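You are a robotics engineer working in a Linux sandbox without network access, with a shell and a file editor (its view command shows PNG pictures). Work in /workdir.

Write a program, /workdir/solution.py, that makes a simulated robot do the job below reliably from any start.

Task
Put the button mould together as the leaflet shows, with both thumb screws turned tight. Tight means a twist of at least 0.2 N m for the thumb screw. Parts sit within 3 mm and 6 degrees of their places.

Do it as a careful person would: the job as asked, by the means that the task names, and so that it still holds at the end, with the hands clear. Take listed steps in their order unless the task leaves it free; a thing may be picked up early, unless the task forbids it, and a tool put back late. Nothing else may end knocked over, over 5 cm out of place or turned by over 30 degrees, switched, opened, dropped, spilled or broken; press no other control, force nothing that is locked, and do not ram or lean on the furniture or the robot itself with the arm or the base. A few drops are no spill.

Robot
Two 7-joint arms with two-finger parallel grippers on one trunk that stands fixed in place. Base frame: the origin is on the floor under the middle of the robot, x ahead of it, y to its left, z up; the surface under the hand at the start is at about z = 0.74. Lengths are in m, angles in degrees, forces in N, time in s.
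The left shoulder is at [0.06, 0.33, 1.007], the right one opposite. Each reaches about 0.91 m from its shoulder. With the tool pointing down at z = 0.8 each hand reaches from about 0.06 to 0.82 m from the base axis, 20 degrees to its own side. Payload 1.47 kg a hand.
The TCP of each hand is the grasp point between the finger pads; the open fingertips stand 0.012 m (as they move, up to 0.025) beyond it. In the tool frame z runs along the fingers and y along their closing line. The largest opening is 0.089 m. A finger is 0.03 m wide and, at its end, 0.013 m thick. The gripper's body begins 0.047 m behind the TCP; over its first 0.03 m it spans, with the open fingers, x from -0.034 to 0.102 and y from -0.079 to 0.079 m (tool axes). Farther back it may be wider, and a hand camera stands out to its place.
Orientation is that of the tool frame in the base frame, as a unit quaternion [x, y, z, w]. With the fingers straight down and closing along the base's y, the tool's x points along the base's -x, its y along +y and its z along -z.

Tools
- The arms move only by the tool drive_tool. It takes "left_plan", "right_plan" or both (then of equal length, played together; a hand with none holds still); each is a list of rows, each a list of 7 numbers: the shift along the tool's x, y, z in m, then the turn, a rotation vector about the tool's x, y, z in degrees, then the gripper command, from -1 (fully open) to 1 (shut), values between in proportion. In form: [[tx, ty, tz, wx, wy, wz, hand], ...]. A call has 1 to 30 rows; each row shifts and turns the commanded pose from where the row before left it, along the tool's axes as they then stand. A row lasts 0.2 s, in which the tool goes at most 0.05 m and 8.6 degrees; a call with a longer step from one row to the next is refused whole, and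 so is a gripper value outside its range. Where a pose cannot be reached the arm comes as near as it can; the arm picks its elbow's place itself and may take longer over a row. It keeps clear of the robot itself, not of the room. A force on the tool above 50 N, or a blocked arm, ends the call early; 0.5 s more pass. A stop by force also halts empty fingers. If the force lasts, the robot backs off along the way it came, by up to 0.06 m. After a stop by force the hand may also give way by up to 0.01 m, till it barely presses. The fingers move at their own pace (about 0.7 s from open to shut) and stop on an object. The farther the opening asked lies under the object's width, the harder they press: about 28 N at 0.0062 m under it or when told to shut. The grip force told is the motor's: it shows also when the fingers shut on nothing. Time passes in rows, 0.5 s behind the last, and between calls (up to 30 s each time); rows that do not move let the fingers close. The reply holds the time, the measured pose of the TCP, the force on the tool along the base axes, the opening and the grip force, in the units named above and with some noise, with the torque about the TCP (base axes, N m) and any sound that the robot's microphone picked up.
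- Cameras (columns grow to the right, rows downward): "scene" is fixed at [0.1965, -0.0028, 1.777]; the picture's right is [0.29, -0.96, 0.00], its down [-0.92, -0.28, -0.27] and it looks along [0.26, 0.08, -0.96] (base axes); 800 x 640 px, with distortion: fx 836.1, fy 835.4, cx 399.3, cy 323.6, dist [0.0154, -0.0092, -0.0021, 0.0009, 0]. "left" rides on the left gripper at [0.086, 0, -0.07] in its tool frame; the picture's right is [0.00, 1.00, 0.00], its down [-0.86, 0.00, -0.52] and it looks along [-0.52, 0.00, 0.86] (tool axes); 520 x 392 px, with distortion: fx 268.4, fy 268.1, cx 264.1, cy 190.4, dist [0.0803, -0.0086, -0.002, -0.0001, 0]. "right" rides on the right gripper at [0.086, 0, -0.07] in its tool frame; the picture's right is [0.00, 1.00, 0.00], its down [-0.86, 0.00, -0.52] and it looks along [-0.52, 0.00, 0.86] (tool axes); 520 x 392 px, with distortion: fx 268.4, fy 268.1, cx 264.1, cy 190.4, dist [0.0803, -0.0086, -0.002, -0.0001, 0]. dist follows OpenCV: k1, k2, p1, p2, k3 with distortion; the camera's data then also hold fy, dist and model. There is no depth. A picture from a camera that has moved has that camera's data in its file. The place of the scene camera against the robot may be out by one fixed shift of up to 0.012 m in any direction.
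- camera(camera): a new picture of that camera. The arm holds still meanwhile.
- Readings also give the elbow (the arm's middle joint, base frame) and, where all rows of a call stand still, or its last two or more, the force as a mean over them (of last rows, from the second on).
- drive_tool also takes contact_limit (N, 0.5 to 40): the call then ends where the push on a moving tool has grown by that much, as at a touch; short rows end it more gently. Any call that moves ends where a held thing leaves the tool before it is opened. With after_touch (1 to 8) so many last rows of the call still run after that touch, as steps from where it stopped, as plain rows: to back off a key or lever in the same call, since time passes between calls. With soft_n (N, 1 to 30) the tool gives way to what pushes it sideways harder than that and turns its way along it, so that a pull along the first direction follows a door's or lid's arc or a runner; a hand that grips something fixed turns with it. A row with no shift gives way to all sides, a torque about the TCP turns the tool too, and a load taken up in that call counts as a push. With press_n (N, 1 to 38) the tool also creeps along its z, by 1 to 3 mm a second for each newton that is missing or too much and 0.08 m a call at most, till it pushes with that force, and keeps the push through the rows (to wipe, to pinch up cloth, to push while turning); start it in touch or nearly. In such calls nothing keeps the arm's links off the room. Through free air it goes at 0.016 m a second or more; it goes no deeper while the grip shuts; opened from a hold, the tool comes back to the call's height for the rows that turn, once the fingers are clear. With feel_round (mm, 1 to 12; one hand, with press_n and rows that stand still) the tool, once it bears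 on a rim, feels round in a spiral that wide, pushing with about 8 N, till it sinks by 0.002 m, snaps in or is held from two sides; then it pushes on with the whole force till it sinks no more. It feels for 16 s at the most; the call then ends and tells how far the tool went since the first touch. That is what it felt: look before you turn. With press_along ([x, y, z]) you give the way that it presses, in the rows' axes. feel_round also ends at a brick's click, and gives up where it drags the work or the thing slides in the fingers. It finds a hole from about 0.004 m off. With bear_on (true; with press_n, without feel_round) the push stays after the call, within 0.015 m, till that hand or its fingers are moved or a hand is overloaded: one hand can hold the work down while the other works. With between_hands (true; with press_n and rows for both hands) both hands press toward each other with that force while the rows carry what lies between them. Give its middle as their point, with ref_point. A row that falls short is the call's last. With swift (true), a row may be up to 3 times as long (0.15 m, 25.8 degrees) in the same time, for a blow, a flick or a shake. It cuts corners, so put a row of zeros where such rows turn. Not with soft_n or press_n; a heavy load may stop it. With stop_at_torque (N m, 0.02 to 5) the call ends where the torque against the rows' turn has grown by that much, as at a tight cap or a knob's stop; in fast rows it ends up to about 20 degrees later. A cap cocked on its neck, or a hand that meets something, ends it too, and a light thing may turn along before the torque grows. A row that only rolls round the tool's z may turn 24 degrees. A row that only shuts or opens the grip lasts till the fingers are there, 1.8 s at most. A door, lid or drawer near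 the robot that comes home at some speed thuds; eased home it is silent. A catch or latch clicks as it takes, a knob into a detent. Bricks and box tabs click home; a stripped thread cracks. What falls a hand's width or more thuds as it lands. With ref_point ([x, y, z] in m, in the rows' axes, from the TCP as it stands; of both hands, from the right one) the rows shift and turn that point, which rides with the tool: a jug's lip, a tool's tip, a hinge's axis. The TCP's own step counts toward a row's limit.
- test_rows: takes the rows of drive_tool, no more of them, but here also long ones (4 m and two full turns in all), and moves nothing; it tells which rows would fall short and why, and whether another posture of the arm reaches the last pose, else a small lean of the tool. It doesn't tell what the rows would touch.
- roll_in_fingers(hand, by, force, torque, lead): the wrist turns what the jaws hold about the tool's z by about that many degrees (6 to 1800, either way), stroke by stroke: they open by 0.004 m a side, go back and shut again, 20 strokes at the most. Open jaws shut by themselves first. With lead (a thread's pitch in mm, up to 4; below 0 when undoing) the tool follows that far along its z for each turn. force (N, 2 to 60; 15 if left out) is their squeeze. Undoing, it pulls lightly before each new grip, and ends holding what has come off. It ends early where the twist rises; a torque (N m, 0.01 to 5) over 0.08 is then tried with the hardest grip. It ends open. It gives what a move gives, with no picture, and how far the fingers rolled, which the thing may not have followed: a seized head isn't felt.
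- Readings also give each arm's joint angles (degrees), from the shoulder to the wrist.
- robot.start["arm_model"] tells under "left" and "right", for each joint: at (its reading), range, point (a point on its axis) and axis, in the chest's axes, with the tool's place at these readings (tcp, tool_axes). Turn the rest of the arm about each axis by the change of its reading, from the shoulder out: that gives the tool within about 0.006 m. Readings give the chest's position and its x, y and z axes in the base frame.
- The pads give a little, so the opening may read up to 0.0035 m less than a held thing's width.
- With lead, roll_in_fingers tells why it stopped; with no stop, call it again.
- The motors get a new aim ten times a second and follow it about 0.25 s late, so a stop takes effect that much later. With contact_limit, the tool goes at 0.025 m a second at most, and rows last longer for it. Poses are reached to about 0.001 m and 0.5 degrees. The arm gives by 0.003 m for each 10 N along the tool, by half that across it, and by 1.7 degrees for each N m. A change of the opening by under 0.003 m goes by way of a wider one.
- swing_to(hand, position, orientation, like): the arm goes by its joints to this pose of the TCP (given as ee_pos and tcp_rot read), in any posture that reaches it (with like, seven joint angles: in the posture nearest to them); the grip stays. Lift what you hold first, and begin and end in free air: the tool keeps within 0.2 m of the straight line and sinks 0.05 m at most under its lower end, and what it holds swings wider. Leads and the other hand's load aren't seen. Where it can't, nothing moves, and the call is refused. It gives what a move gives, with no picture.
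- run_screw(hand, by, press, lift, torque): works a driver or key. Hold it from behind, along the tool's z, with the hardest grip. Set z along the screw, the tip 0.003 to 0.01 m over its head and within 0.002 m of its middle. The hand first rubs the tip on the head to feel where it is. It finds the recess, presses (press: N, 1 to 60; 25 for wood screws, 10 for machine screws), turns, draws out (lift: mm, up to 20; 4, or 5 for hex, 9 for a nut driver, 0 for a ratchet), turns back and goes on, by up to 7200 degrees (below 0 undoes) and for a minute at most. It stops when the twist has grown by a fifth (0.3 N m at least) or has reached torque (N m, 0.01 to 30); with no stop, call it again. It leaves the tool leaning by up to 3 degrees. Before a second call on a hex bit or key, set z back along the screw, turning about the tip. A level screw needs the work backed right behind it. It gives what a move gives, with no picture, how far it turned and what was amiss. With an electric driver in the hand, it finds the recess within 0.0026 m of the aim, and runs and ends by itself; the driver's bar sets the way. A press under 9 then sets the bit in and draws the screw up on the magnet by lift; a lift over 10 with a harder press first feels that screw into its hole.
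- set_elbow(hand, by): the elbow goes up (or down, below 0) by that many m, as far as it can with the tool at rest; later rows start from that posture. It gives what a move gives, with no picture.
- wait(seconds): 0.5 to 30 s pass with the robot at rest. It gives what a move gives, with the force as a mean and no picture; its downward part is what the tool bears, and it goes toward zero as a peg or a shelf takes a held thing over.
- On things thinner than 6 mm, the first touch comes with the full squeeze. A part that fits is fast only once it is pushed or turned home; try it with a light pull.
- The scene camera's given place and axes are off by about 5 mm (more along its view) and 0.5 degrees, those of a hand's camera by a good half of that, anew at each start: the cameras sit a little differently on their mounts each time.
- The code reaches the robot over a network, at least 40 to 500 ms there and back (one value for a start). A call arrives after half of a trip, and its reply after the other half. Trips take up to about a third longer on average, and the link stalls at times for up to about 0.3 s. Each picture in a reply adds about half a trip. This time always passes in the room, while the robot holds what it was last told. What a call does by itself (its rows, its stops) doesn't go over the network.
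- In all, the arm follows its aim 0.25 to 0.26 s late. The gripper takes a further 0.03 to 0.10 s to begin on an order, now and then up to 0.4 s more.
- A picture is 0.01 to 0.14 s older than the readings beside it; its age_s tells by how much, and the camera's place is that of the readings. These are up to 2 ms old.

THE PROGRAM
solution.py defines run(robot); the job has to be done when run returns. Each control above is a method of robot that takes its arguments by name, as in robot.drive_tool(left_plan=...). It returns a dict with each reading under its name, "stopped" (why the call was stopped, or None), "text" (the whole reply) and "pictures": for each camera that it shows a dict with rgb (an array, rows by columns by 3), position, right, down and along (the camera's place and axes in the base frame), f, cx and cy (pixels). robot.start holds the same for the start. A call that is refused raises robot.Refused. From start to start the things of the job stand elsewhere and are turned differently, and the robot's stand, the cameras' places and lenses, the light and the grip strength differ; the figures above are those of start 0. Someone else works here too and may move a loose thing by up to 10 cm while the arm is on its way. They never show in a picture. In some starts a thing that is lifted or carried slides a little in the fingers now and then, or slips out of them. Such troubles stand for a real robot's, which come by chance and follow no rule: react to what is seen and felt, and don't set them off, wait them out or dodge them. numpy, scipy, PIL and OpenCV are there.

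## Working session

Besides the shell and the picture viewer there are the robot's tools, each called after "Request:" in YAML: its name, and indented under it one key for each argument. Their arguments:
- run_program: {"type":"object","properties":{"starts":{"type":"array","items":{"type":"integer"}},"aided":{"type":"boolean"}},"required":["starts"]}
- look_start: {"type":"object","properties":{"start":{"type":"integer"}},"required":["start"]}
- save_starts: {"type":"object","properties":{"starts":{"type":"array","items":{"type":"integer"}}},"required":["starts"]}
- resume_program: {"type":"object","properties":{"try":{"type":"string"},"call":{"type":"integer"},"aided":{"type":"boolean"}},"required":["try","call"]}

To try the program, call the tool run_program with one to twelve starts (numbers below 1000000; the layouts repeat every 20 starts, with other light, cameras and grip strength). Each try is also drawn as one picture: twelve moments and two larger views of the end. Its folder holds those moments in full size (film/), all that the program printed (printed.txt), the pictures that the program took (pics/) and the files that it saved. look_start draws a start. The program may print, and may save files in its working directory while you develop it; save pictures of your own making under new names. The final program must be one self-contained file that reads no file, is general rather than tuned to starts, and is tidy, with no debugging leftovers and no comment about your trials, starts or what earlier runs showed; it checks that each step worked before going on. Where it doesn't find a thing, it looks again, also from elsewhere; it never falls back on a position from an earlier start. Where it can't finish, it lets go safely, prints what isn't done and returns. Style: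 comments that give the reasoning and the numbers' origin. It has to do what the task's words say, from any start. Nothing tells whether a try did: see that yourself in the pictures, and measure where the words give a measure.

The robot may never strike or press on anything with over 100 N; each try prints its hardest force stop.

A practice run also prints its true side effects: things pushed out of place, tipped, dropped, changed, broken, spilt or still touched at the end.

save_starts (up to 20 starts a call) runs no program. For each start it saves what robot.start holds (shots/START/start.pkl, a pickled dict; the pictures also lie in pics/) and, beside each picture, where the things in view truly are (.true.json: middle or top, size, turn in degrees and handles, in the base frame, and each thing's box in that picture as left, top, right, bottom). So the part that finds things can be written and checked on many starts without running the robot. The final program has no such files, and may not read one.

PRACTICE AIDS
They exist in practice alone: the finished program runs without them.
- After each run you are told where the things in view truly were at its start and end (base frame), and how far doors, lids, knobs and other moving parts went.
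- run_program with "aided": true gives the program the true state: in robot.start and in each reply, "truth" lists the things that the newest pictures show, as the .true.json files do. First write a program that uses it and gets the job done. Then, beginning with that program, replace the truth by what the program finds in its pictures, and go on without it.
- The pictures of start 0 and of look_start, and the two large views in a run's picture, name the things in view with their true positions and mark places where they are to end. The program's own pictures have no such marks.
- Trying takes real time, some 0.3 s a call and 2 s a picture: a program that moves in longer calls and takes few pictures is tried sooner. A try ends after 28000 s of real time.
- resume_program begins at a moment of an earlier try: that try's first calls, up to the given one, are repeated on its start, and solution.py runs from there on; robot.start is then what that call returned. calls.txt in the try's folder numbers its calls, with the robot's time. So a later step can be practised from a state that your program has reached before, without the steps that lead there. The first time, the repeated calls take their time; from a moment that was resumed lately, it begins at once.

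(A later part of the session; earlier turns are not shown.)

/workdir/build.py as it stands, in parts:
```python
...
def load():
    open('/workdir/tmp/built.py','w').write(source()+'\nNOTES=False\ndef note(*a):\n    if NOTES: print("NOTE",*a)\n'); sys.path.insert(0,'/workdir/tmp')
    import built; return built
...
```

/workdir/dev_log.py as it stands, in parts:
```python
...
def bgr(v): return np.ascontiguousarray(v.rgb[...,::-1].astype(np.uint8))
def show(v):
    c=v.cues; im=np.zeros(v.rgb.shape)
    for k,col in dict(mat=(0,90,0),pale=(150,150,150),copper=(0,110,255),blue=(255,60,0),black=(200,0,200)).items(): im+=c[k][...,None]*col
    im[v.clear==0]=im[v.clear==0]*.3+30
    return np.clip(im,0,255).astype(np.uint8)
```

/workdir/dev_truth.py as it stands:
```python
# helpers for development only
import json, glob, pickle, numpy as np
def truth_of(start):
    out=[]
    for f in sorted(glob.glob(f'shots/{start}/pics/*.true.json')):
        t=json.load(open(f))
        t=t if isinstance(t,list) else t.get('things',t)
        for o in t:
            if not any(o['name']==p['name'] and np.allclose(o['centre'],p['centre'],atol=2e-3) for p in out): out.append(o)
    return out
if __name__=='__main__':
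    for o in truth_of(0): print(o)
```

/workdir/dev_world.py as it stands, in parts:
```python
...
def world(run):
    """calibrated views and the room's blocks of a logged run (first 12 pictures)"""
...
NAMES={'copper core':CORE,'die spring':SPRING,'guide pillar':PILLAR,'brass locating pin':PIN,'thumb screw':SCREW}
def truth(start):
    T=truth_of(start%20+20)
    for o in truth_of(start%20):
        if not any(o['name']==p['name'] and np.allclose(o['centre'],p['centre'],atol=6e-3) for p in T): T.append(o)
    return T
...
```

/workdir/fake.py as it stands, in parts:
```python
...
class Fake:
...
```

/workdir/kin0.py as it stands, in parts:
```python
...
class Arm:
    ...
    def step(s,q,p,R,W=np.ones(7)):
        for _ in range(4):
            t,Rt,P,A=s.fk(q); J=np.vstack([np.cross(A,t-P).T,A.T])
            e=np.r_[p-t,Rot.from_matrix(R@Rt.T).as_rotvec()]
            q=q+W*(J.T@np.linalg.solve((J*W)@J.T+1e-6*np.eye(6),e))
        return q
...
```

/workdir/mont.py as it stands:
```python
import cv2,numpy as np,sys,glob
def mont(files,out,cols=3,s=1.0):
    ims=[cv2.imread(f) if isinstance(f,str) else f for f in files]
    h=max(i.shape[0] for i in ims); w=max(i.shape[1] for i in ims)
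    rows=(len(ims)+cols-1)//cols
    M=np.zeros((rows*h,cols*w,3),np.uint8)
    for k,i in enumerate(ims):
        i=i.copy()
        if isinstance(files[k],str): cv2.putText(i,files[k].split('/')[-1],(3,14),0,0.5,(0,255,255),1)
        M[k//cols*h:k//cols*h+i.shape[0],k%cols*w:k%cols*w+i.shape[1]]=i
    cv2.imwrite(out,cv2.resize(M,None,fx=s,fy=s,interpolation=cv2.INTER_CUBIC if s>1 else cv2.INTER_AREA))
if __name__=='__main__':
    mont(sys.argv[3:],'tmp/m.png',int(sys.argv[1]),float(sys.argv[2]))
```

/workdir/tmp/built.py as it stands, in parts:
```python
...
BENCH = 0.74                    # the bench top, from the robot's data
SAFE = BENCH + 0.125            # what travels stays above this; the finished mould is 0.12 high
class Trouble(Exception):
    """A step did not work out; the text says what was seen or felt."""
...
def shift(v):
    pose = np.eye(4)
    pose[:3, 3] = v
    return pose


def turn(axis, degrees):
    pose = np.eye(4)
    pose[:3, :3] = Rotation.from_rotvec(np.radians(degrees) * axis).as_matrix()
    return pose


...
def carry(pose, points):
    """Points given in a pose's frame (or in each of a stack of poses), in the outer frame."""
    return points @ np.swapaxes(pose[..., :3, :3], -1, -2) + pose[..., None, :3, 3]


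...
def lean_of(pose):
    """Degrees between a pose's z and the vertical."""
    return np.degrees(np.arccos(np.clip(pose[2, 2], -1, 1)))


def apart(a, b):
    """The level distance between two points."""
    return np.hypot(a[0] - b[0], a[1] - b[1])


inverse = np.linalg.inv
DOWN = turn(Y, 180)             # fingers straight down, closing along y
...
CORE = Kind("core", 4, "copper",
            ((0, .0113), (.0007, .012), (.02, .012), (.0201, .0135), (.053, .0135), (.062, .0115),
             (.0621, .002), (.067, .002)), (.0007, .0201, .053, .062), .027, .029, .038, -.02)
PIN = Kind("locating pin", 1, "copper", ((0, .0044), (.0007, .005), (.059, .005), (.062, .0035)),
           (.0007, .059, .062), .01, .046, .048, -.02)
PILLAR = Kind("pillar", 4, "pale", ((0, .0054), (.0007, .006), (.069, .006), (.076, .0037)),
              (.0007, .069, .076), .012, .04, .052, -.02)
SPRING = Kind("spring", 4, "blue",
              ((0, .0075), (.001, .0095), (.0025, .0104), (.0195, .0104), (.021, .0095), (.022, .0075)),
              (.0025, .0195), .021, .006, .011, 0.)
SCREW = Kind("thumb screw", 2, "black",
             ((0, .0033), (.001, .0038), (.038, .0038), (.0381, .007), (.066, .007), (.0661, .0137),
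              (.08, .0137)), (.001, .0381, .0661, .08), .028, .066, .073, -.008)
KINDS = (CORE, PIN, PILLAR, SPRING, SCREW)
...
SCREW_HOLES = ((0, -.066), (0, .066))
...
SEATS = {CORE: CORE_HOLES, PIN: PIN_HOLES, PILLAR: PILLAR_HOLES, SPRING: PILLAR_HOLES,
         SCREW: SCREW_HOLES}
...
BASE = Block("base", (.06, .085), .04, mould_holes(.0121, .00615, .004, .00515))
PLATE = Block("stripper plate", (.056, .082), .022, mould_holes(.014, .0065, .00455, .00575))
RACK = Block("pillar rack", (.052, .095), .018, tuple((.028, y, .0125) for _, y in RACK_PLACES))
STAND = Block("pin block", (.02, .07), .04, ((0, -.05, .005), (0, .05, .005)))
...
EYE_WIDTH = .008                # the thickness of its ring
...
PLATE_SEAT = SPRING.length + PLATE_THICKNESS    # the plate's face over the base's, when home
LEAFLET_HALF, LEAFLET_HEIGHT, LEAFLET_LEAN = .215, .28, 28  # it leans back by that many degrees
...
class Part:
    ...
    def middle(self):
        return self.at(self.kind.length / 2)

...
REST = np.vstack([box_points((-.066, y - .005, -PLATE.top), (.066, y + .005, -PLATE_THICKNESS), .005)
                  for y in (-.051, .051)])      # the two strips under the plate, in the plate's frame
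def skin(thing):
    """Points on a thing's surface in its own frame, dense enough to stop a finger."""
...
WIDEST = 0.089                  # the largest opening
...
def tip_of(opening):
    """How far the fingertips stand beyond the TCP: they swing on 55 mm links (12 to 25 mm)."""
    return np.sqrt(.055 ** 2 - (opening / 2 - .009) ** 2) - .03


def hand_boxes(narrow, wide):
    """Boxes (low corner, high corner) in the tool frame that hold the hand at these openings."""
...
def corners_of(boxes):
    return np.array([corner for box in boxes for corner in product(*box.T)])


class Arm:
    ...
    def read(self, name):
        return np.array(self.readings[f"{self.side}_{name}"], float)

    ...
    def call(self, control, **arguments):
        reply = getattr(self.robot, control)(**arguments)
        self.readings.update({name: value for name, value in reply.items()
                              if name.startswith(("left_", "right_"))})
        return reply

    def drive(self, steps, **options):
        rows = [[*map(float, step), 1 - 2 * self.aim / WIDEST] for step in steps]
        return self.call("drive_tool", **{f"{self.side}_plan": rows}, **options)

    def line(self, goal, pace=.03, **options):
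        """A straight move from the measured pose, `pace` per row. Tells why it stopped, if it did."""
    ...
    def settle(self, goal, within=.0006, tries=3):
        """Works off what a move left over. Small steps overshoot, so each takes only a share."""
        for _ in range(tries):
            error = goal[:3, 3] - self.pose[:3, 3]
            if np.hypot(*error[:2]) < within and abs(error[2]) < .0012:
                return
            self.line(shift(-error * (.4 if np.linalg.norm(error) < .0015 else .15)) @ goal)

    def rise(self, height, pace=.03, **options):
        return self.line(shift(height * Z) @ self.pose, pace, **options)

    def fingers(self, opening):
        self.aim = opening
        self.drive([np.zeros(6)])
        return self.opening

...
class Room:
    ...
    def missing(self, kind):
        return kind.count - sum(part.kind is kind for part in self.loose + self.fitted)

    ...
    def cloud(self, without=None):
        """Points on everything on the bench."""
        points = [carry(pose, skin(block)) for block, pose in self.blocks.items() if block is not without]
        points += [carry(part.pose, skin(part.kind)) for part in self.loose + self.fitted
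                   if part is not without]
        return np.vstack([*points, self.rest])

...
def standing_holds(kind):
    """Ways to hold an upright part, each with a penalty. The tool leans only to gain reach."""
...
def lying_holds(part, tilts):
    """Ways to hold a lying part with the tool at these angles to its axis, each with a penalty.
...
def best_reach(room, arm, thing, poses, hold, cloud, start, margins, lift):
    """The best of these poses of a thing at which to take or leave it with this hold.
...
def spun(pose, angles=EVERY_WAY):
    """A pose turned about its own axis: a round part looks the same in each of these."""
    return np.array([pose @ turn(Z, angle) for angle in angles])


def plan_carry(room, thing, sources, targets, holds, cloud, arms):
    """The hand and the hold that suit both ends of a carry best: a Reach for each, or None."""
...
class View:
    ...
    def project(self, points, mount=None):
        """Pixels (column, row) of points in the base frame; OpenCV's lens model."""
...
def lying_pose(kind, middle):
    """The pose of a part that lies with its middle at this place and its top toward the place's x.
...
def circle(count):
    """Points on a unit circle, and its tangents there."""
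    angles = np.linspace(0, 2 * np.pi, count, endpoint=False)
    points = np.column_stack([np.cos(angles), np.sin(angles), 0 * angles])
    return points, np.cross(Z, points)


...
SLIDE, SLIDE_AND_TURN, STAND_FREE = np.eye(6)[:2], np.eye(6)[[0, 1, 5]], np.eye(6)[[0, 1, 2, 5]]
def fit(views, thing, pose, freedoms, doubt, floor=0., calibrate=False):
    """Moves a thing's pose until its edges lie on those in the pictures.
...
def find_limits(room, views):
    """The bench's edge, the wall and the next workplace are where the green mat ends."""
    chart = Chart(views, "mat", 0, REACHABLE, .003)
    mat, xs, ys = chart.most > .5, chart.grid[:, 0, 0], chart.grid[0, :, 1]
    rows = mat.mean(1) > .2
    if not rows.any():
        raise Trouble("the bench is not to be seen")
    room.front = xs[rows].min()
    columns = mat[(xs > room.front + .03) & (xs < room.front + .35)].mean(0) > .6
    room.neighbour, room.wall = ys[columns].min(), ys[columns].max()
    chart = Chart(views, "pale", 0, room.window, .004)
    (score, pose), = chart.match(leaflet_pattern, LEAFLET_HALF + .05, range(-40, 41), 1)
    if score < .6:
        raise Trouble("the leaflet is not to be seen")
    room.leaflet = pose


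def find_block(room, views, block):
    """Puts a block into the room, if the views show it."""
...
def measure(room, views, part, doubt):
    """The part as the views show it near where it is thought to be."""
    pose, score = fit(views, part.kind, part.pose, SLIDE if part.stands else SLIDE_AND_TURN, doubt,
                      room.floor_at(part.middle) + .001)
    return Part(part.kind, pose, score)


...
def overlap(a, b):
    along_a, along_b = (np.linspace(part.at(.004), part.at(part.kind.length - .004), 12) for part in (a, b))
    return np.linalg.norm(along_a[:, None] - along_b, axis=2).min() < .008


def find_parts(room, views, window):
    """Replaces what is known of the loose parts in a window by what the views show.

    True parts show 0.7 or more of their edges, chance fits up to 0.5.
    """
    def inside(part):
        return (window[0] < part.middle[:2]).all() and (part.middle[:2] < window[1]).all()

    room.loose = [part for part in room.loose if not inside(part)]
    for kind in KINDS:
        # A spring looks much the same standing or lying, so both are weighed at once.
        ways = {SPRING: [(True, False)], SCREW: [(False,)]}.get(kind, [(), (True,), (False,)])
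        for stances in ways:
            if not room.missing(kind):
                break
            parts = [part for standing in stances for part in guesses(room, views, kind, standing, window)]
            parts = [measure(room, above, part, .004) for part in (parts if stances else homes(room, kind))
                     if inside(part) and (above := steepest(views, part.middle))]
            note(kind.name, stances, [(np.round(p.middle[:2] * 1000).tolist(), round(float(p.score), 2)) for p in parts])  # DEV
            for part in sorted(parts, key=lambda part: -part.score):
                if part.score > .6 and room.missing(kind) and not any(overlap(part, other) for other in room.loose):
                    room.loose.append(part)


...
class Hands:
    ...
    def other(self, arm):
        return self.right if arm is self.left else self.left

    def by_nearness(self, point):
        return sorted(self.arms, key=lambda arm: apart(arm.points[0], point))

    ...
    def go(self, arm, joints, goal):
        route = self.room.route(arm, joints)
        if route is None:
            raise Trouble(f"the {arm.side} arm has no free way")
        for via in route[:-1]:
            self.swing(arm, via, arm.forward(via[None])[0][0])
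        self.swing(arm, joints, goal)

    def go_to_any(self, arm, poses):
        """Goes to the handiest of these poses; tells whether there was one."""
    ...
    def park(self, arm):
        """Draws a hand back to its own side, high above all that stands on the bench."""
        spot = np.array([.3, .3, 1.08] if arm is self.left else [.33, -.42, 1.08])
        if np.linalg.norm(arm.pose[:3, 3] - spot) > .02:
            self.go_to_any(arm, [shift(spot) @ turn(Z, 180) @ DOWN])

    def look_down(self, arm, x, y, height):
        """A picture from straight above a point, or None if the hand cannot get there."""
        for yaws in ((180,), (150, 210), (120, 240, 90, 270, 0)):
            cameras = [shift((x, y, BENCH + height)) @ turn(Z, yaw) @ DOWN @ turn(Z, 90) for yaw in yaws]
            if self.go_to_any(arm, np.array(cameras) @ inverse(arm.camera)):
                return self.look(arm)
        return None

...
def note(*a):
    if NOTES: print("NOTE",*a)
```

```bash
cd /workdir && python3 - <<'E'
s=open('src/g_find.py').read()
s=s.replace('''                if part.score > .6 and room.missing(kind) and not any(overlap(part, other) for other in room.loose):
''','''                if (part.score > (.6 if stances else .42) and room.missing(kind)
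                        and not any(overlap(part, other) for other in room.loose)):
''')
s=s.replace('''    True parts show 0.7 or more of their edges, chance fits up to 0.5.
''','''    True parts show 0.7 or more of their edges and chance fits up to 0.5; a pale pillar in its pale
    rack shows 0.5 or more, and its empty hole up to 0.35.
''')
open('src/g_find.py','w').write(s)
E
cat > src/i_survey.py <<'E'


# ---------------------------------------------------------------- taking stock

class Survey(Hands):
    """Fills the room with what the hand cameras show."""

    HEIGHT = .43                # of the camera over the bench: the fingers then clear the leaflet

    def views_from(self, spots, height=HEIGHT):
        """Pictures from above these spots, each by the hand on its side."""
        views = []
        for arm in sorted(self.arms, key=lambda arm: arm.pose[2, 3]):       # the busy one first
            own = [spot for spot in spots if self.by_nearness(spot)[0] is arm]
            if own:
                self.park(self.other(arm))
            while own:
                own.sort(key=lambda spot: -apart(spot, arm.pose[:3, 3]))
                views.append(self.look_down(arm, *own.pop(), height))
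        return [view for view in views if view]

    def explore(self):
        """Finds the bench's limits and the blocks, and calibrates both cameras on the base."""
        room, views = self.room, []
        for arm in self.arms:
            if arm.pose[2, 3] < BENCH + LEAFLET_HEIGHT + .03:
                arm.rise(BENCH + LEAFLET_HEIGHT + .04 - arm.pose[2, 3])
        for spots in (product((.38, .64), (.2, -.2)), product((.3, .5, .7), (.3, .03, -.25))):
            views += self.views_from([*spots])
            if find_limits(room, views):
                find_block(room, views, BASE)
                if BASE in room.blocks:
                    break
        else:
            raise Trouble("the bench with the mould's base was not found")
        close = [view for arm in sorted(self.arms, key=lambda arm: arm.pose[0, 3], reverse=True)
                 for view in self.calibrate(arm, [view for view in views if view.arm is arm])]
        room.blocks[BASE], _ = fit(close, BASE, room.blocks[BASE], SLIDE_AND_TURN, .002)
        self.take_stock()

    def calibrate(self, arm, far):
        """Looks at the base from three sides, so that the camera's error and the base's part."""
        self.park(self.other(arm))
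        base, close = self.room.blocks[BASE], []
        for height, yaws in ((.15, (90, 180, 270)), (.19, (225, 135, 45))):
            for yaw in yaws:
                if any(self.go_to_any(arm, [shift((*base[:2, 3], BENCH + height)) @ turn(Z, yaw + more) @ DOWN])
                       for more in (0, 20, -20, 40, -40)):
                    close.append(self.look(arm))
            arm.mount = np.zeros(6)
            _, score = fit(close + far, BASE, base, SLIDE_AND_TURN, .008, calibrate=True)
            note("calibrated", arm.side, len(close), score, arm.mount * 1000)  # DEV
            if score > .8 and len(close) > 2:
                return close
        raise Trouble(f"the {arm.side} camera could not be calibrated on the base")

    def take_stock(self):
        """Finds all loose things afresh, from more places while any is missing."""
        room, views = self.room, []
        y = room.blocks[BASE][1, 3]
        for behind, beside in (((.08, .33), (.34, .09, -.22)), ((.05, .2, .45), (.38, .21, -.06, -.36))):
            views += self.views_from([(room.front + a, y + b) for a, b in product(behind, beside)])
            for block in (PLATE, RACK, STAND):
                if not (block is PLATE and self.plate_is_on):
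                    find_block(room, views, block)
            if PLATE in room.blocks and not len(room.rest):
                room.rest = carry(room.blocks[PLATE], REST)
            find_parts(room, views, room.window)
            note("stock", {b.name: np.round(p[:2, 3] * 1000).tolist() for b, p in room.blocks.items()}, [room.missing(k) for k in KINDS])  # DEV
            if PLATE in room.blocks and not any(map(room.missing, KINDS)):
                return
E
cat > src/j_job.py <<'E'


# ---------------------------------------------------------------- the job

def mouth_of(kind):
    """How far over its seat a thing is when it first meets the mould."""
    pillars = PILLAR.length + PILLAR.seat
    return {SPRING: pillars, PLATE: pillars - SPRING.length, SCREW: PLATE_SEAT}.get(kind, .02)


class Job(Survey):
    plate_is_on = False

    # -- taking

    def plan(self, thing, sources, targets, holds, cloud):
        """The two ends of a carry, for the nearer hand if it can do it."""
        for arm in self.by_nearness(sources[0, :3, 3]):
            self.park(self.other(arm))
            if found := plan_carry(self.room, thing, sources, targets, holds, cloud, [arm]):
                note("plan", thing.name, arm.side, [(round(180 - lean_of(r.low)), round(r.cost, 1), r.opening) for r in found])  # DEV
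                return found
        return None

    def check(self, arm, thing, pose, doubt):
        """A thing's pose as the hand now sees it."""
        view = self.look(arm)
        if thing is PLATE:
            seen, score = fit([view], PLATE, pose, SLIDE_AND_TURN, doubt)
        else:
            part = measure(self.room, [view], Part(thing, pose), doubt)
            seen, score = part.pose, part.score
        note("check", thing.name, pose[:3, 3] * 1000, (seen - pose)[:3, 3] * 1000, round(score, 2))  # DEV
        if score < .45 or apart(seen[:3, 3], pose[:3, 3]) > 2 * doubt:
            raise Trouble(f"the {thing.name} is not seen where it was")
        return seen

    def approach(self, thing, reach):
        """Brings the open fingers round a thing, looking twice on the way. Gives its pose."""
        arm = reach.arm
        arm.fingers(reach.opening)
        self.go(arm, reach.joints, reach.high)
        pose = self.check(arm, thing, reach.thing, .004)
        top = carry(pose, skin(thing))[:, 2].max()
        tips = carry(reach.low, corners_of(hand_boxes(reach.opening, reach.opening)))[:, 2].min()
        over = shift((top + .008 - tips) * Z)
        arm.line(over @ pose @ reach.hold)
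        pose = self.check(arm, thing, pose, .003)
        arm.settle(over @ pose @ reach.hold)
        arm.line(pose @ reach.hold, .01, contact_limit=8)
        if arm.pose[2, 3] - (pose @ reach.hold)[2, 3] > .003:
            raise Trouble(f"the fingers met something on their way round the {thing.name}")
        return pose

    def take(self, thing, reach):
        """Grips and lifts a thing. Gives the tool's pose in the thing's frame."""
        arm = reach.arm
        pose = self.approach(thing, reach)
        arm.fingers(0)
        # The fingers centre the thing between them; the rest of the hand's error stays in the hold.
        error = inverse(pose @ reach.hold) @ arm.pose
        hold = reach.hold @ shift(error[:3, 3] * (1, 0, 1)) @ turn(Y, np.degrees(error[0, 2]))
        note("hold", error[:3, 3] * 1000, hold.tolist())  # DEV
        self.feel_grip(arm, thing)
        self.look(arm)  # DEV
        arm.load = carry(inverse(hold), skin(thing)[::20])
        arm.rise(.04 if thing is PIN else .025, .01)
        arm.rise(reach.high[2, 3] - arm.pose[2, 3])
        self.feel_grip(arm, thing)
        self.look(arm)  # DEV
        return hold

    def feel_grip(self, arm, thing):
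        width = EYE_WIDTH if thing is PLATE else thing.width
        if abs(arm.opening - width) > .004:
            raise Trouble(f"the fingers stand {arm.opening * 1000:.0f} mm apart and do not hold the {thing.name}")

    # -- leaving

    def insert(self, thing, reach, hold):
        """Lowers a held thing into its seat, feeling for the opening if it lands on the rim."""
        arm, mouth = reach.arm, mouth_of(thing)
        self.go(arm, reach.joints, reach.high)
        self.feel_grip(arm, thing)
        home = reach.thing @ hold
        above = shift((mouth + .012) * Z) @ home
        arm.line(above)
        self.look(arm)  # DEV
        arm.settle(above)
        self.feel_grip(arm, thing)
        arm.line(shift(-.002 * Z) @ home, .01, contact_limit=5)
        note("left over", (arm.pose - home)[:3, 3] * 1000)  # DEV
        for radius in (3, 5):
            if arm.pose[2, 3] - home[2, 3] > .004:
                # 3 N: a harder push turns a slim part in the fingers.
                arm.drive([np.zeros(6)] * 2, press_n=3, feel_round=radius, press_along=(-arm.pose[2, :3]).tolist())
                note("left over", (arm.pose - home)[:3, 3] * 1000)  # DEV
        self.feel_grip(arm, thing)
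        if arm.pose[2, 3] - home[2, 3] > .004:
            self.look(arm)  # DEV
            raise Trouble(f"the {thing.name} stops {(arm.pose - home)[2, 3] * 1000:.0f} mm short of its seat")

    def release(self, reach):
        arm = reach.arm
        arm.fingers(reach.opening)
        arm.load = np.zeros((0, 3))
        arm.rise(.02, .007)
        arm.rise(reach.high[2, 3] - arm.pose[2, 3])

    # -- the leaflet's steps

    def fit_part(self, kind, hole):
        room = self.room
        # A screw is first stood in its hole; it reaches its seat by turning.
        seat = room.blocks[BASE] @ shift((*hole, 0 if kind is SCREW else kind.seat))
        parts = sorted((part for part in room.loose if part.kind is kind),
                       key=lambda part: (not part.stands, apart(part.middle, seat[:3, 3])))
        for part in parts:
            sources, holds = ((spun(part.pose), standing_holds(kind)) if part.stands
                              else (part.pose[None], lying_holds(part, (30, 42, 54, 66))))
            if found := self.plan(kind, sources, spun(seat), [*holds], room.cloud(part)):
                break
        else:
            raise Trouble(f"no {kind.name} is within reach" if parts else f"no {kind.name} was found")
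        take, leave = found
        self.insert(kind, leave, self.take(kind, take))
        self.release(leave)
        room.loose.remove(part)
        pose, score = fit([self.look(leave.arm)], kind, seat, np.eye(6)[2:3], .002,
                          room.blocks[BASE][2, 3] + (PLATE_SEAT if kind is SCREW else 0) + .001)
        note("seated", kind.name, (pose - seat)[2, 3] * 1000, round(score, 2))  # DEV
        room.fitted.append(Part(kind, seat))

    def fit_plate(self):
        room = self.room
        if PLATE not in room.blocks:
            raise Trouble("the stripper plate was not found")
        seat = room.blocks[BASE] @ shift(PLATE_SEAT * Z)
        holds = [(0, shift((.01 + tip_of(EYE_WIDTH)) * Z) @ turn(Z, yaw) @ DOWN) for yaw in (0, 180)]
        found = self.plan(PLATE, room.blocks[PLATE][None], seat[None], holds, room.cloud(PLATE))
        if not found:
            raise Trouble("the stripper plate is not within reach")
        take, leave = found
        self.insert(PLATE, leave, self.take(PLATE, take))
        self.release(leave)
        pose, score = fit([self.look(leave.arm)], PLATE, seat, np.eye(6), .002)
        note("seated plate", (pose - seat)[:3, 3] * 1000, lean_of(pose), round(score, 2))  # DEV
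        room.blocks[PLATE], self.plate_is_on = seat, True

    def tighten(self, screw):
        room = self.room
        hold = next(standing_holds(SCREW))[1]
        for arm in sorted(self.arms, key=lambda arm: apart(arm.pose[:3, 3], screw.middle)):
            self.park(self.other(arm))
            if reach := best_reach(room, arm, SCREW, spun(screw.pose), hold, room.cloud(screw), arm.joints, (.007,), .06):
                break
        else:
            raise Trouble("a thumb screw is not within reach")
        self.approach(SCREW, reach)
        for _ in range(5):
            reply = arm.call("roll_in_fingers", hand=arm.side, by=1440, lead=1.25, torque=.35)
            if reply["stopped"]:
                break
        self.release(reach)
        seat = room.seat(SCREW, carry(inverse(room.blocks[BASE]), screw.pose[None, :3, 3])[0, :2])
        pose, score = fit([self.look(arm)], SCREW, seat, np.eye(6)[2:3], .003, room.blocks[PLATE][2, 3] + .001)
        note("tight", (pose - seat)[2, 3] * 1000, round(score, 2))  # DEV
        screw.pose = seat

    # -- the whole

    def recover(self):
        """Brings the hands up empty and looks at the bench afresh."""
        for arm in self.arms:
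            if len(arm.load) and arm.opening > .004:
                self.look(arm)  # DEV
                raise RuntimeError("still holding")
            arm.load = np.zeros((0, 3))
            if arm.pose[2, 3] < SAFE + .05:
                arm.fingers(max(arm.opening + .008, arm.aim))
                arm.rise(SAFE + .06 - arm.pose[2, 3], .015)
            arm.fingers(WIDEST)
        self.take_stock()

    def persist(self, step, *arguments):
        for tries_left in (2, 1, 0):
            try:
                return step(*arguments)
            except Trouble as trouble:
                print(f"{trouble}" + ("; looking again" if tries_left else ""))
                note("TROUBLE", trouble)  # DEV
                if not tries_left:
                    raise
                self.recover()

    def assemble(self):
        self.explore()
        for kind in (CORE, PIN, PILLAR, SPRING):
            for hole in SEATS[kind][::-1]:
                self.persist(self.fit_part, kind, hole)
        self.persist(self.fit_plate)
        for hole in SCREW_HOLES:
            self.persist(self.fit_part, SCREW, hole)
        for screw in self.room.fitted[-2:] + self.room.fitted[-2:-1]:
            self.persist(self.tighten, screw)


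def run(robot):
    job = Job(robot)
    try:
        job.assemble()
        print("The mould is assembled and both thumb screws are tight.")
    except Trouble as trouble:
        print(f"Not done: {trouble}")
    for arm in job.arms:
        job.park(arm)
E
python3 - <<'E'
s=open('/workdir/src/g_find.py').read()
s=s.replace('''    """The bench's edge, the wall and the next workplace are where the green mat ends."""''','''    """Finds the leaflet and the mat's ends: the bench's edge, the wall and the next workplace."""''')
s=s.replace('''    if not rows.any():
        raise Trouble("the bench is not to be seen")
    room.front = xs[rows].min()
    columns = mat[(xs > room.front + .03) & (xs < room.front + .35)].mean(0) > .6
    room.neighbour, room.wall = ys[columns].min(), ys[columns].max()
''','''    front = xs[rows.argmax()]
    columns = mat[(xs > front + .03) & (xs < front + .35)].mean(0) > .6
    if not (rows.any() and columns.any()):
        return False
    room.front, room.neighbour, room.wall = front, ys[columns].min(), ys[columns].max()
''')
s=s.replace('''    if score < .6:
        raise Trouble("the leaflet is not to be seen")
    room.leaflet = pose
''','''    note("limits", room.front, room.neighbour, room.wall, pose[:2, 3], score)  # DEV
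    room.leaflet = pose if score > .6 else None
    return score > .6
''')
open('/workdir/src/g_find.py','w').write(s)
E
cat > tmp/plan_all.py <<'E'
"""Runs the whole job on the kinematic stand-in with true places instead of pictures."""
import sys; sys.path.insert(0,'/workdir')
from dev_world import *
import built as B, fake, time
def layout(job,s):
    T=truth(s); room=job.room
    pil=sorted([o for o in T if o['name']=='guide pillar'],key=lambda o:o['centre'][1])
    pl=next(o for o in T if o['name']=='stripper plate'); pin=next(o for o in T if 'pin' in o['name'])
    bx,by=BASES[s%20]
    room.front,room.wall,room.neighbour=bx-.14,by+.492,by-.51
    room.leaflet=shift((bx+.255,by+.02,BENCH))
    room.blocks={BASE:shift((bx,by,.78)),PLATE:shift((*pl['centre'][:2],.762))@turn(Z,pl['yaw']+90),STAND:shift((*pin['centre'][:2],.78))@turn(Z,pin['yaw']-90),
      RACK:shift((*np.mean([o['centre'][:2] for o in pil],0),.758))@turn(Z,pil[0]['yaw']-90)@shift((.028,0,0))}
    room.rest=carry(room.blocks[PLATE],REST)
    for o in T:
        k=NAMES.get(o['name'])
        if k: room.loose.append(Part(k,lying_pose(k,shift(o['centre'])@turn(Z,o['yaw']-90)) if k is SCREW else shift((*o['centre'][:2],BENCH))))
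    back=max(p.middle[0]+.05 for p in room.loose if abs(p.middle[1]-by)<.22); room.leaflet[0,3]=max(room.leaflet[0,3],back)
BASES={0:(.44,-.01),1:(.54,-.01),2:(.39,.04),3:(.39,-.01),4:(.54,-.01),5:(.34,.04),6:(.34,-.01),7:(.39,-.01),8:(.44,.04),9:(.34,.04),10:(.54,-.01),11:(.34,-.01),12:(.44,.04),13:(.44,-.01),14:(.39,-.01),15:(.54,-.01),16:(.39,-.01),17:(.34,-.01),18:(.44,-.01),19:(.44,-.01)}
class J(B.Job):
    def explore(self):
        layout(self,self.s)
        for a in self.arms[::-1]: self.park(a)
    def check(self,arm,thing,pose,doubt): return pose
    def feel_grip(self,arm,thing): pass
    def look(self,arm): return None
    def recover(self): raise Trouble('stop')
B.fit=lambda views,thing,pose,*a,**k:(pose,1.)
notes=[]
B.note=lambda *a: notes.append(a)
if __name__=='__main__':
  for s in map(int,sys.argv[1:]):
    notes.clear(); t=time.time(); job=J(fake.Fake(B,s)); job.s=s
    try: job.assemble(); res='ok'
    except Trouble as e: res='FAIL'
    print(s,res,round(time.time()-t),' '.join(f"{n[1].split()[-1][:2]}{n[2][0].upper()}{n[3][0][0]}/{n[3][1][0]}:{n[3][0][1]+n[3][1][1]:.0f}" for n in notes if n[0]=='plan'),flush=True)
E
(python3 tmp/plan_all.py $(seq 0 9) > tmp/p0.txt 2>&1 &) ; sleep 2; python3 tmp/plan_all.py $(seq 10 19) > tmp/p1.txt 2>&1; sleep 20; cat tmp/p0.txt tmp/p1.txt
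```

```text
Traceback (most recent call last):
  File "/workdir/tmp/plan_all.py", line 34, in <module>
    try: job.assemble(); res='ok'
         ~~~~~~~~~~~~^^
  File "/workdir/tmp/built.py", line 1406, in assemble
    self.persist(self.fit_part, kind, hole)
    ~~~~~~~~~~~~^^^^^^^^^^^^^^^^^^^^^^^^^^^
  File "/workdir/tmp/built.py", line 1394, in persist
    return step(*arguments)
  File "/workdir/tmp/built.py", line 1332, in fit_part
    self.insert(kind, leave, self.take(kind, take))
                             ~~~~~~~~~^^^^^^^^^^^^
  File "/workdir/tmp/built.py", line 1273, in take
    arm.rise(.04 if thing is PIN else .025, .01)
    ~~~~~~~~^^^^^^^^^^^^^^^^^^^^^^^^^^^^^^^^^^^^
  File "/workdir/tmp/built.py", line 383, in rise
    return self.line(shift(height * Z) @ self.pose, pace, **options)
           ~~~~~~~~~^^^^^^^^^^^^^^^^^^^^^^^^^^^^^^^^^^^^^^^^^^^^^^^^
  File "/workdir/tmp/built.py", line 371, in line
    return self.drive([[*(way @ spin / count), *(twist / count)] for spin in spins],
           ~~~~~~~~~~^^^^^^^^^^^^^^^^^^^^^^^^^^^^^^^^^^^^^^^^^^^^^^^^^^^^^^^^^^^^^^^
  File "/workdir/tmp/built.py", line 359, in drive
    return self.call("drive_tool", **{f"{self.side}_plan": rows}, **options)
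           ~~~~~~~~~^^^^^^^^^^^^^^^^^^^^^^^^^^^^^^^^^^^^^^^^^^^^^^^^^^^^^^^^
  File "/workdir/tmp/built.py", line 352, in call
    reply = getattr(self.robot, control)(**arguments)
  File "/workdir/fake.py", line 22, in drive_tool
    P=P@s.S.nudge(np.r_[row[:3],np.radians(row[3:6])]); q,ok=a.follow(q,P[None],4); assert ok[0]
                                                                                           ~~^^^
AssertionError
```

```bash
cd /workdir && wc -l src/*; sleep 100; cat tmp/p0.txt | tail -12
```

```text
   79 src/a_base.py
  131 src/b_things.py
  183 src/c_arm.py
  154 src/d_room.py
  105 src/e_plan.py
  302 src/f_view.py
  115 src/g_find.py
   66 src/h_hands.py
   71 src/i_survey.py
  216 src/j_job.py
 1422 total
0 ok 28 coL0/0:0 coL0/0:0 coL0/0:2 coL15/15:2 piL0/0:2 piL0/0:0 piL0/0:0 piL0/0:0 piL0/0:0 spL0/0:1 spL0/0:1 spL0/0:2 spL0/0:2 plR0/0:0 scR27/54:2 scL27/54:2
1 ok 17 coL0/0:0 coR0/0:0 coL0/0:0 coL0/0:0 piR0/0:2 piL0/0:1 piL0/0:0 piL0/0:0 piL0/0:0 spL0/0:1 spL0/0:1 spL0/0:2 spL15/15:2 plR0/0:0 scL27/54:2 scR27/54:2
no thumb screw is within reach; looking again
2 FAIL 21 coL0/0:1 coL0/0:0 coL0/0:0 coL0/0:1 piL0/0:2 piL0/0:0 piL0/0:0 piL0/0:0 piL0/0:0 spR0/0:2 spL0/0:1 spL15/15:3 spL15/15:2 plR0/0:0 scL15/66:1
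3 ok 24 coR0/0:0 coR0/0:1 coL0/0:1 coL0/0:1 piR0/0:2 piL0/0:1 piL0/0:0 piL0/0:1 piL0/0:1 spL0/0:1 spL0/0:1 spL15/15:2 spL0/0:1 plR0/0:0 scL27/54:2 scL27/54:2
4 ok 21 coL0/0:0 coL30/30:0 coL0/0:0 coL0/0:0 piR0/0:2 piL0/0:0 piL0/0:0 piL0/0:0 piL0/0:0 spL0/0:1 spL0/0:2 spL15/15:2 spL0/0:2 plR0/0:0 scR15/66:1 scL27/54:2
```

```bash
cd /workdir && sed -i 's/q,ok=a.follow(q,P\[None\],4); assert ok\[0\]/q,ok=a.follow(q,P[None],8)\n            if not ok[0]: print("   short",h,P[:3,3].round(3),np.degrees(q).round())/' fake.py && export OMP_NUM_THREADS=1 OPENBLAS_NUM_THREADS=1 && python3 tmp/plan_all.py $(seq 10 19) > tmp/p1.txt 2>&1; tail -n +7 tmp/p0.txt; cat tmp/p1.txt
```

```text
5 ok 21 coL0/0:0 coL15/15:0 coL0/0:0 coL0/0:0 piL0/0:2 piL0/0:0 piL0/0:0 piL0/0:0 piL0/0:0 spL0/0:1 spL0/0:1 spL0/0:1 spL0/0:1 plR0/0:0 scL27/54:2 scL27/54:2
no thumb screw is within reach; looking again
6 FAIL 21 coL0/0:0 coL15/15:1 coL15/15:1 coL0/0:1 piR0/0:2 piL0/0:1 piL0/0:1 piL0/0:1 piL0/0:0 spL0/0:1 spL0/0:2 spL0/0:1 spL0/0:1 plR0/0:1 scL15/66:3
7 ok 24 coL0/0:0 coL0/0:0 coL0/0:2 coL0/0:0 piL0/0:2 piL0/0:0 piL0/0:1 piL0/0:1 piL0/0:0 spL0/0:1 spL0/0:1 spL0/0:1 spL0/0:1 plR0/0:0 scR27/54:2 scL27/54:2
no spring is within reach; looking again
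8 FAIL 20 coL0/0:1 coL0/0:0 coL0/0:0 coL0/0:0 piL0/0:2 piL0/0:0 piL0/0:1 piL0/0:0 piL0/0:0 spL0/0:1 spL0/0:1 spL0/0:1
no thumb screw is within reach; looking again
9 FAIL 23 coL0/0:1 coL0/0:0 coL15/15:1 coL0/0:1 piL0/0:2 piL0/0:0 piL0/0:0 piL0/0:0 piL0/0:0 spL0/0:1 spL0/0:2 spL15/15:3 spL0/0:1 plR0/0:1
10 ok 30 coL0/0:0 coL15/15:2 coL0/0:2 coL15/15:1 piL0/0:2 piL0/0:0 piL0/0:0 piL0/0:0 piL0/0:0 spL15/15:3 spL0/0:2 spL15/15:2 spL15/15:2 plR0/0:0 scL27/54:2 scL27/54:2
11 ok 29 coL0/0:1 coL0/0:0 coL15/15:1 coL0/0:2 piR0/0:2 piL0/0:1 piL0/0:1 piL0/0:1 piL0/0:0 spL0/0:2 spR0/0:1 spL0/0:1 spL0/0:3 plR0/0:0 scR15/66:1 scL15/66:2
no thumb screw is within reach; looking again
12 FAIL 27 coL0/0:0 coR0/0:0 coL0/0:0 coL15/15:1 piL0/0:2 piL0/0:0 piL0/0:0 piL0/0:0 piL0/0:0 spL0/0:1 spL0/0:1 spL0/0:1 spL0/0:1 plR0/0:1 scL15/66:2
13 ok 32 coL0/0:0 coL0/0:0 coL0/0:0 coL0/0:1 piL0/0:2 piL0/0:0 piL0/0:1 piL0/0:1 piL0/0:0 spL0/0:1 spL0/0:1 spL0/0:3 spL0/0:1 plR0/0:0 scR27/54:2 scL27/54:2
no thumb screw is within reach; looking again
14 FAIL 30 coL0/0:0 coL0/0:0 coL15/15:2 coL0/0:4 piR0/0:2 piL0/0:1 piL0/0:0 piL0/0:1 piL0/0:0 spL0/0:1 spL0/0:2 spL0/0:1 spL0/0:3 plR0/0:0
no thumb screw is within reach; looking again
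15 FAIL 30 coL0/0:0 coL15/15:0 coL15/15:0 coL0/0:2 piL15/15:2 piL0/0:0 piL0/0:1 piL0/0:0 piL0/0:1 spL0/0:1 spR0/0:2 spL0/0:1 spL15/15:2 plR0/0:0 scR27/54:2
no thumb screw is within reach; looking again
16 FAIL 27 coL0/0:1 coL0/0:2 coL15/15:2 coL0/0:2 piR0/0:2 piL0/0:1 piL0/0:0 piL0/0:1 piL0/0:0 spL0/0:1 spL0/0:2 spL0/0:1 spL0/0:1 plR0/0:0 scL27/54:2
17 ok 33 coL0/0:0 coL0/0:0 coL0/0:0 coL0/0:3 piR0/0:2 piL0/0:1 piL0/0:1 piL0/0:1 piL0/0:1 spL0/0:2 spL0/0:1 spL15/15:2 spL15/15:3 plR0/0:0 scR15/66:2 scL27/54:2
no thumb screw is within reach; looking again
18 FAIL 26 coL0/0:0 coL0/0:0 coL0/0:0 coL15/15:1 piL0/0:2 piL0/0:0 piL0/0:0 piL0/0:0 piL0/0:0 spL0/0:1 spL0/0:1 spL0/0:1 spL0/0:1 plR0/0:0 scL27/54:3
19 ok 28 coL0/0:0 coL0/0:1 coL0/0:0 coL15/15:1 piR0/0:2 piL0/0:0 piL0/0:1 piL0/0:1 piL0/0:0 spL0/0:1 spR0/0:1 spL0/0:1 spL0/0:3 plR0/0:0 scR15/66:1 scL27/54:2
```

```bash
cd /workdir && python3 - <<'E'
from dev_world import *
from mont import mont
print([o['centre'] for o in truth(8) if 'spring' in o['name']], [o['centre'] for o in truth(2) if 'spring' in o['name']])
r=pickle.load(open('shots/8/start.pkl','rb')); a=r['pictures']['left']['rgb'][...,::-1]
r=pickle.load(open('shots/28/start.pkl','rb')); b=r['pictures']['left']['rgb'][...,::-1]
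room,V=world('012_start29'); print(room.wall)
ims=[np.ascontiguousarray(a),np.ascontiguousarray(b)]
for v in (V[0],V[9],V[10],V[11]):
    im=bgr(v)
    for z in (0,.1,.2):
        pts=v.project(np.linspace((room.front,room.wall,BENCH+z),(room.front+.7,room.wall,BENCH+z),40))
        for p in pts.round().astype(int): cv2.circle(im,tuple(p.tolist()),1,(0,0,255),-1)
    ims.append(im)
mont(ims,'tmp/m.png',3,1.2)
E
```

```text
[[0.62, 0.378, 0.751], [0.415, 0.509, 0.751], [0.327, 0.379, 0.751], [0.562, 0.229, 0.751]] [[0.504, 0.471, 0.751], [0.622, 0.343, 0.751], [0.35, 0.484, 0.751], [0.616, -0.013, 0.751]]
0.526000000000001
```

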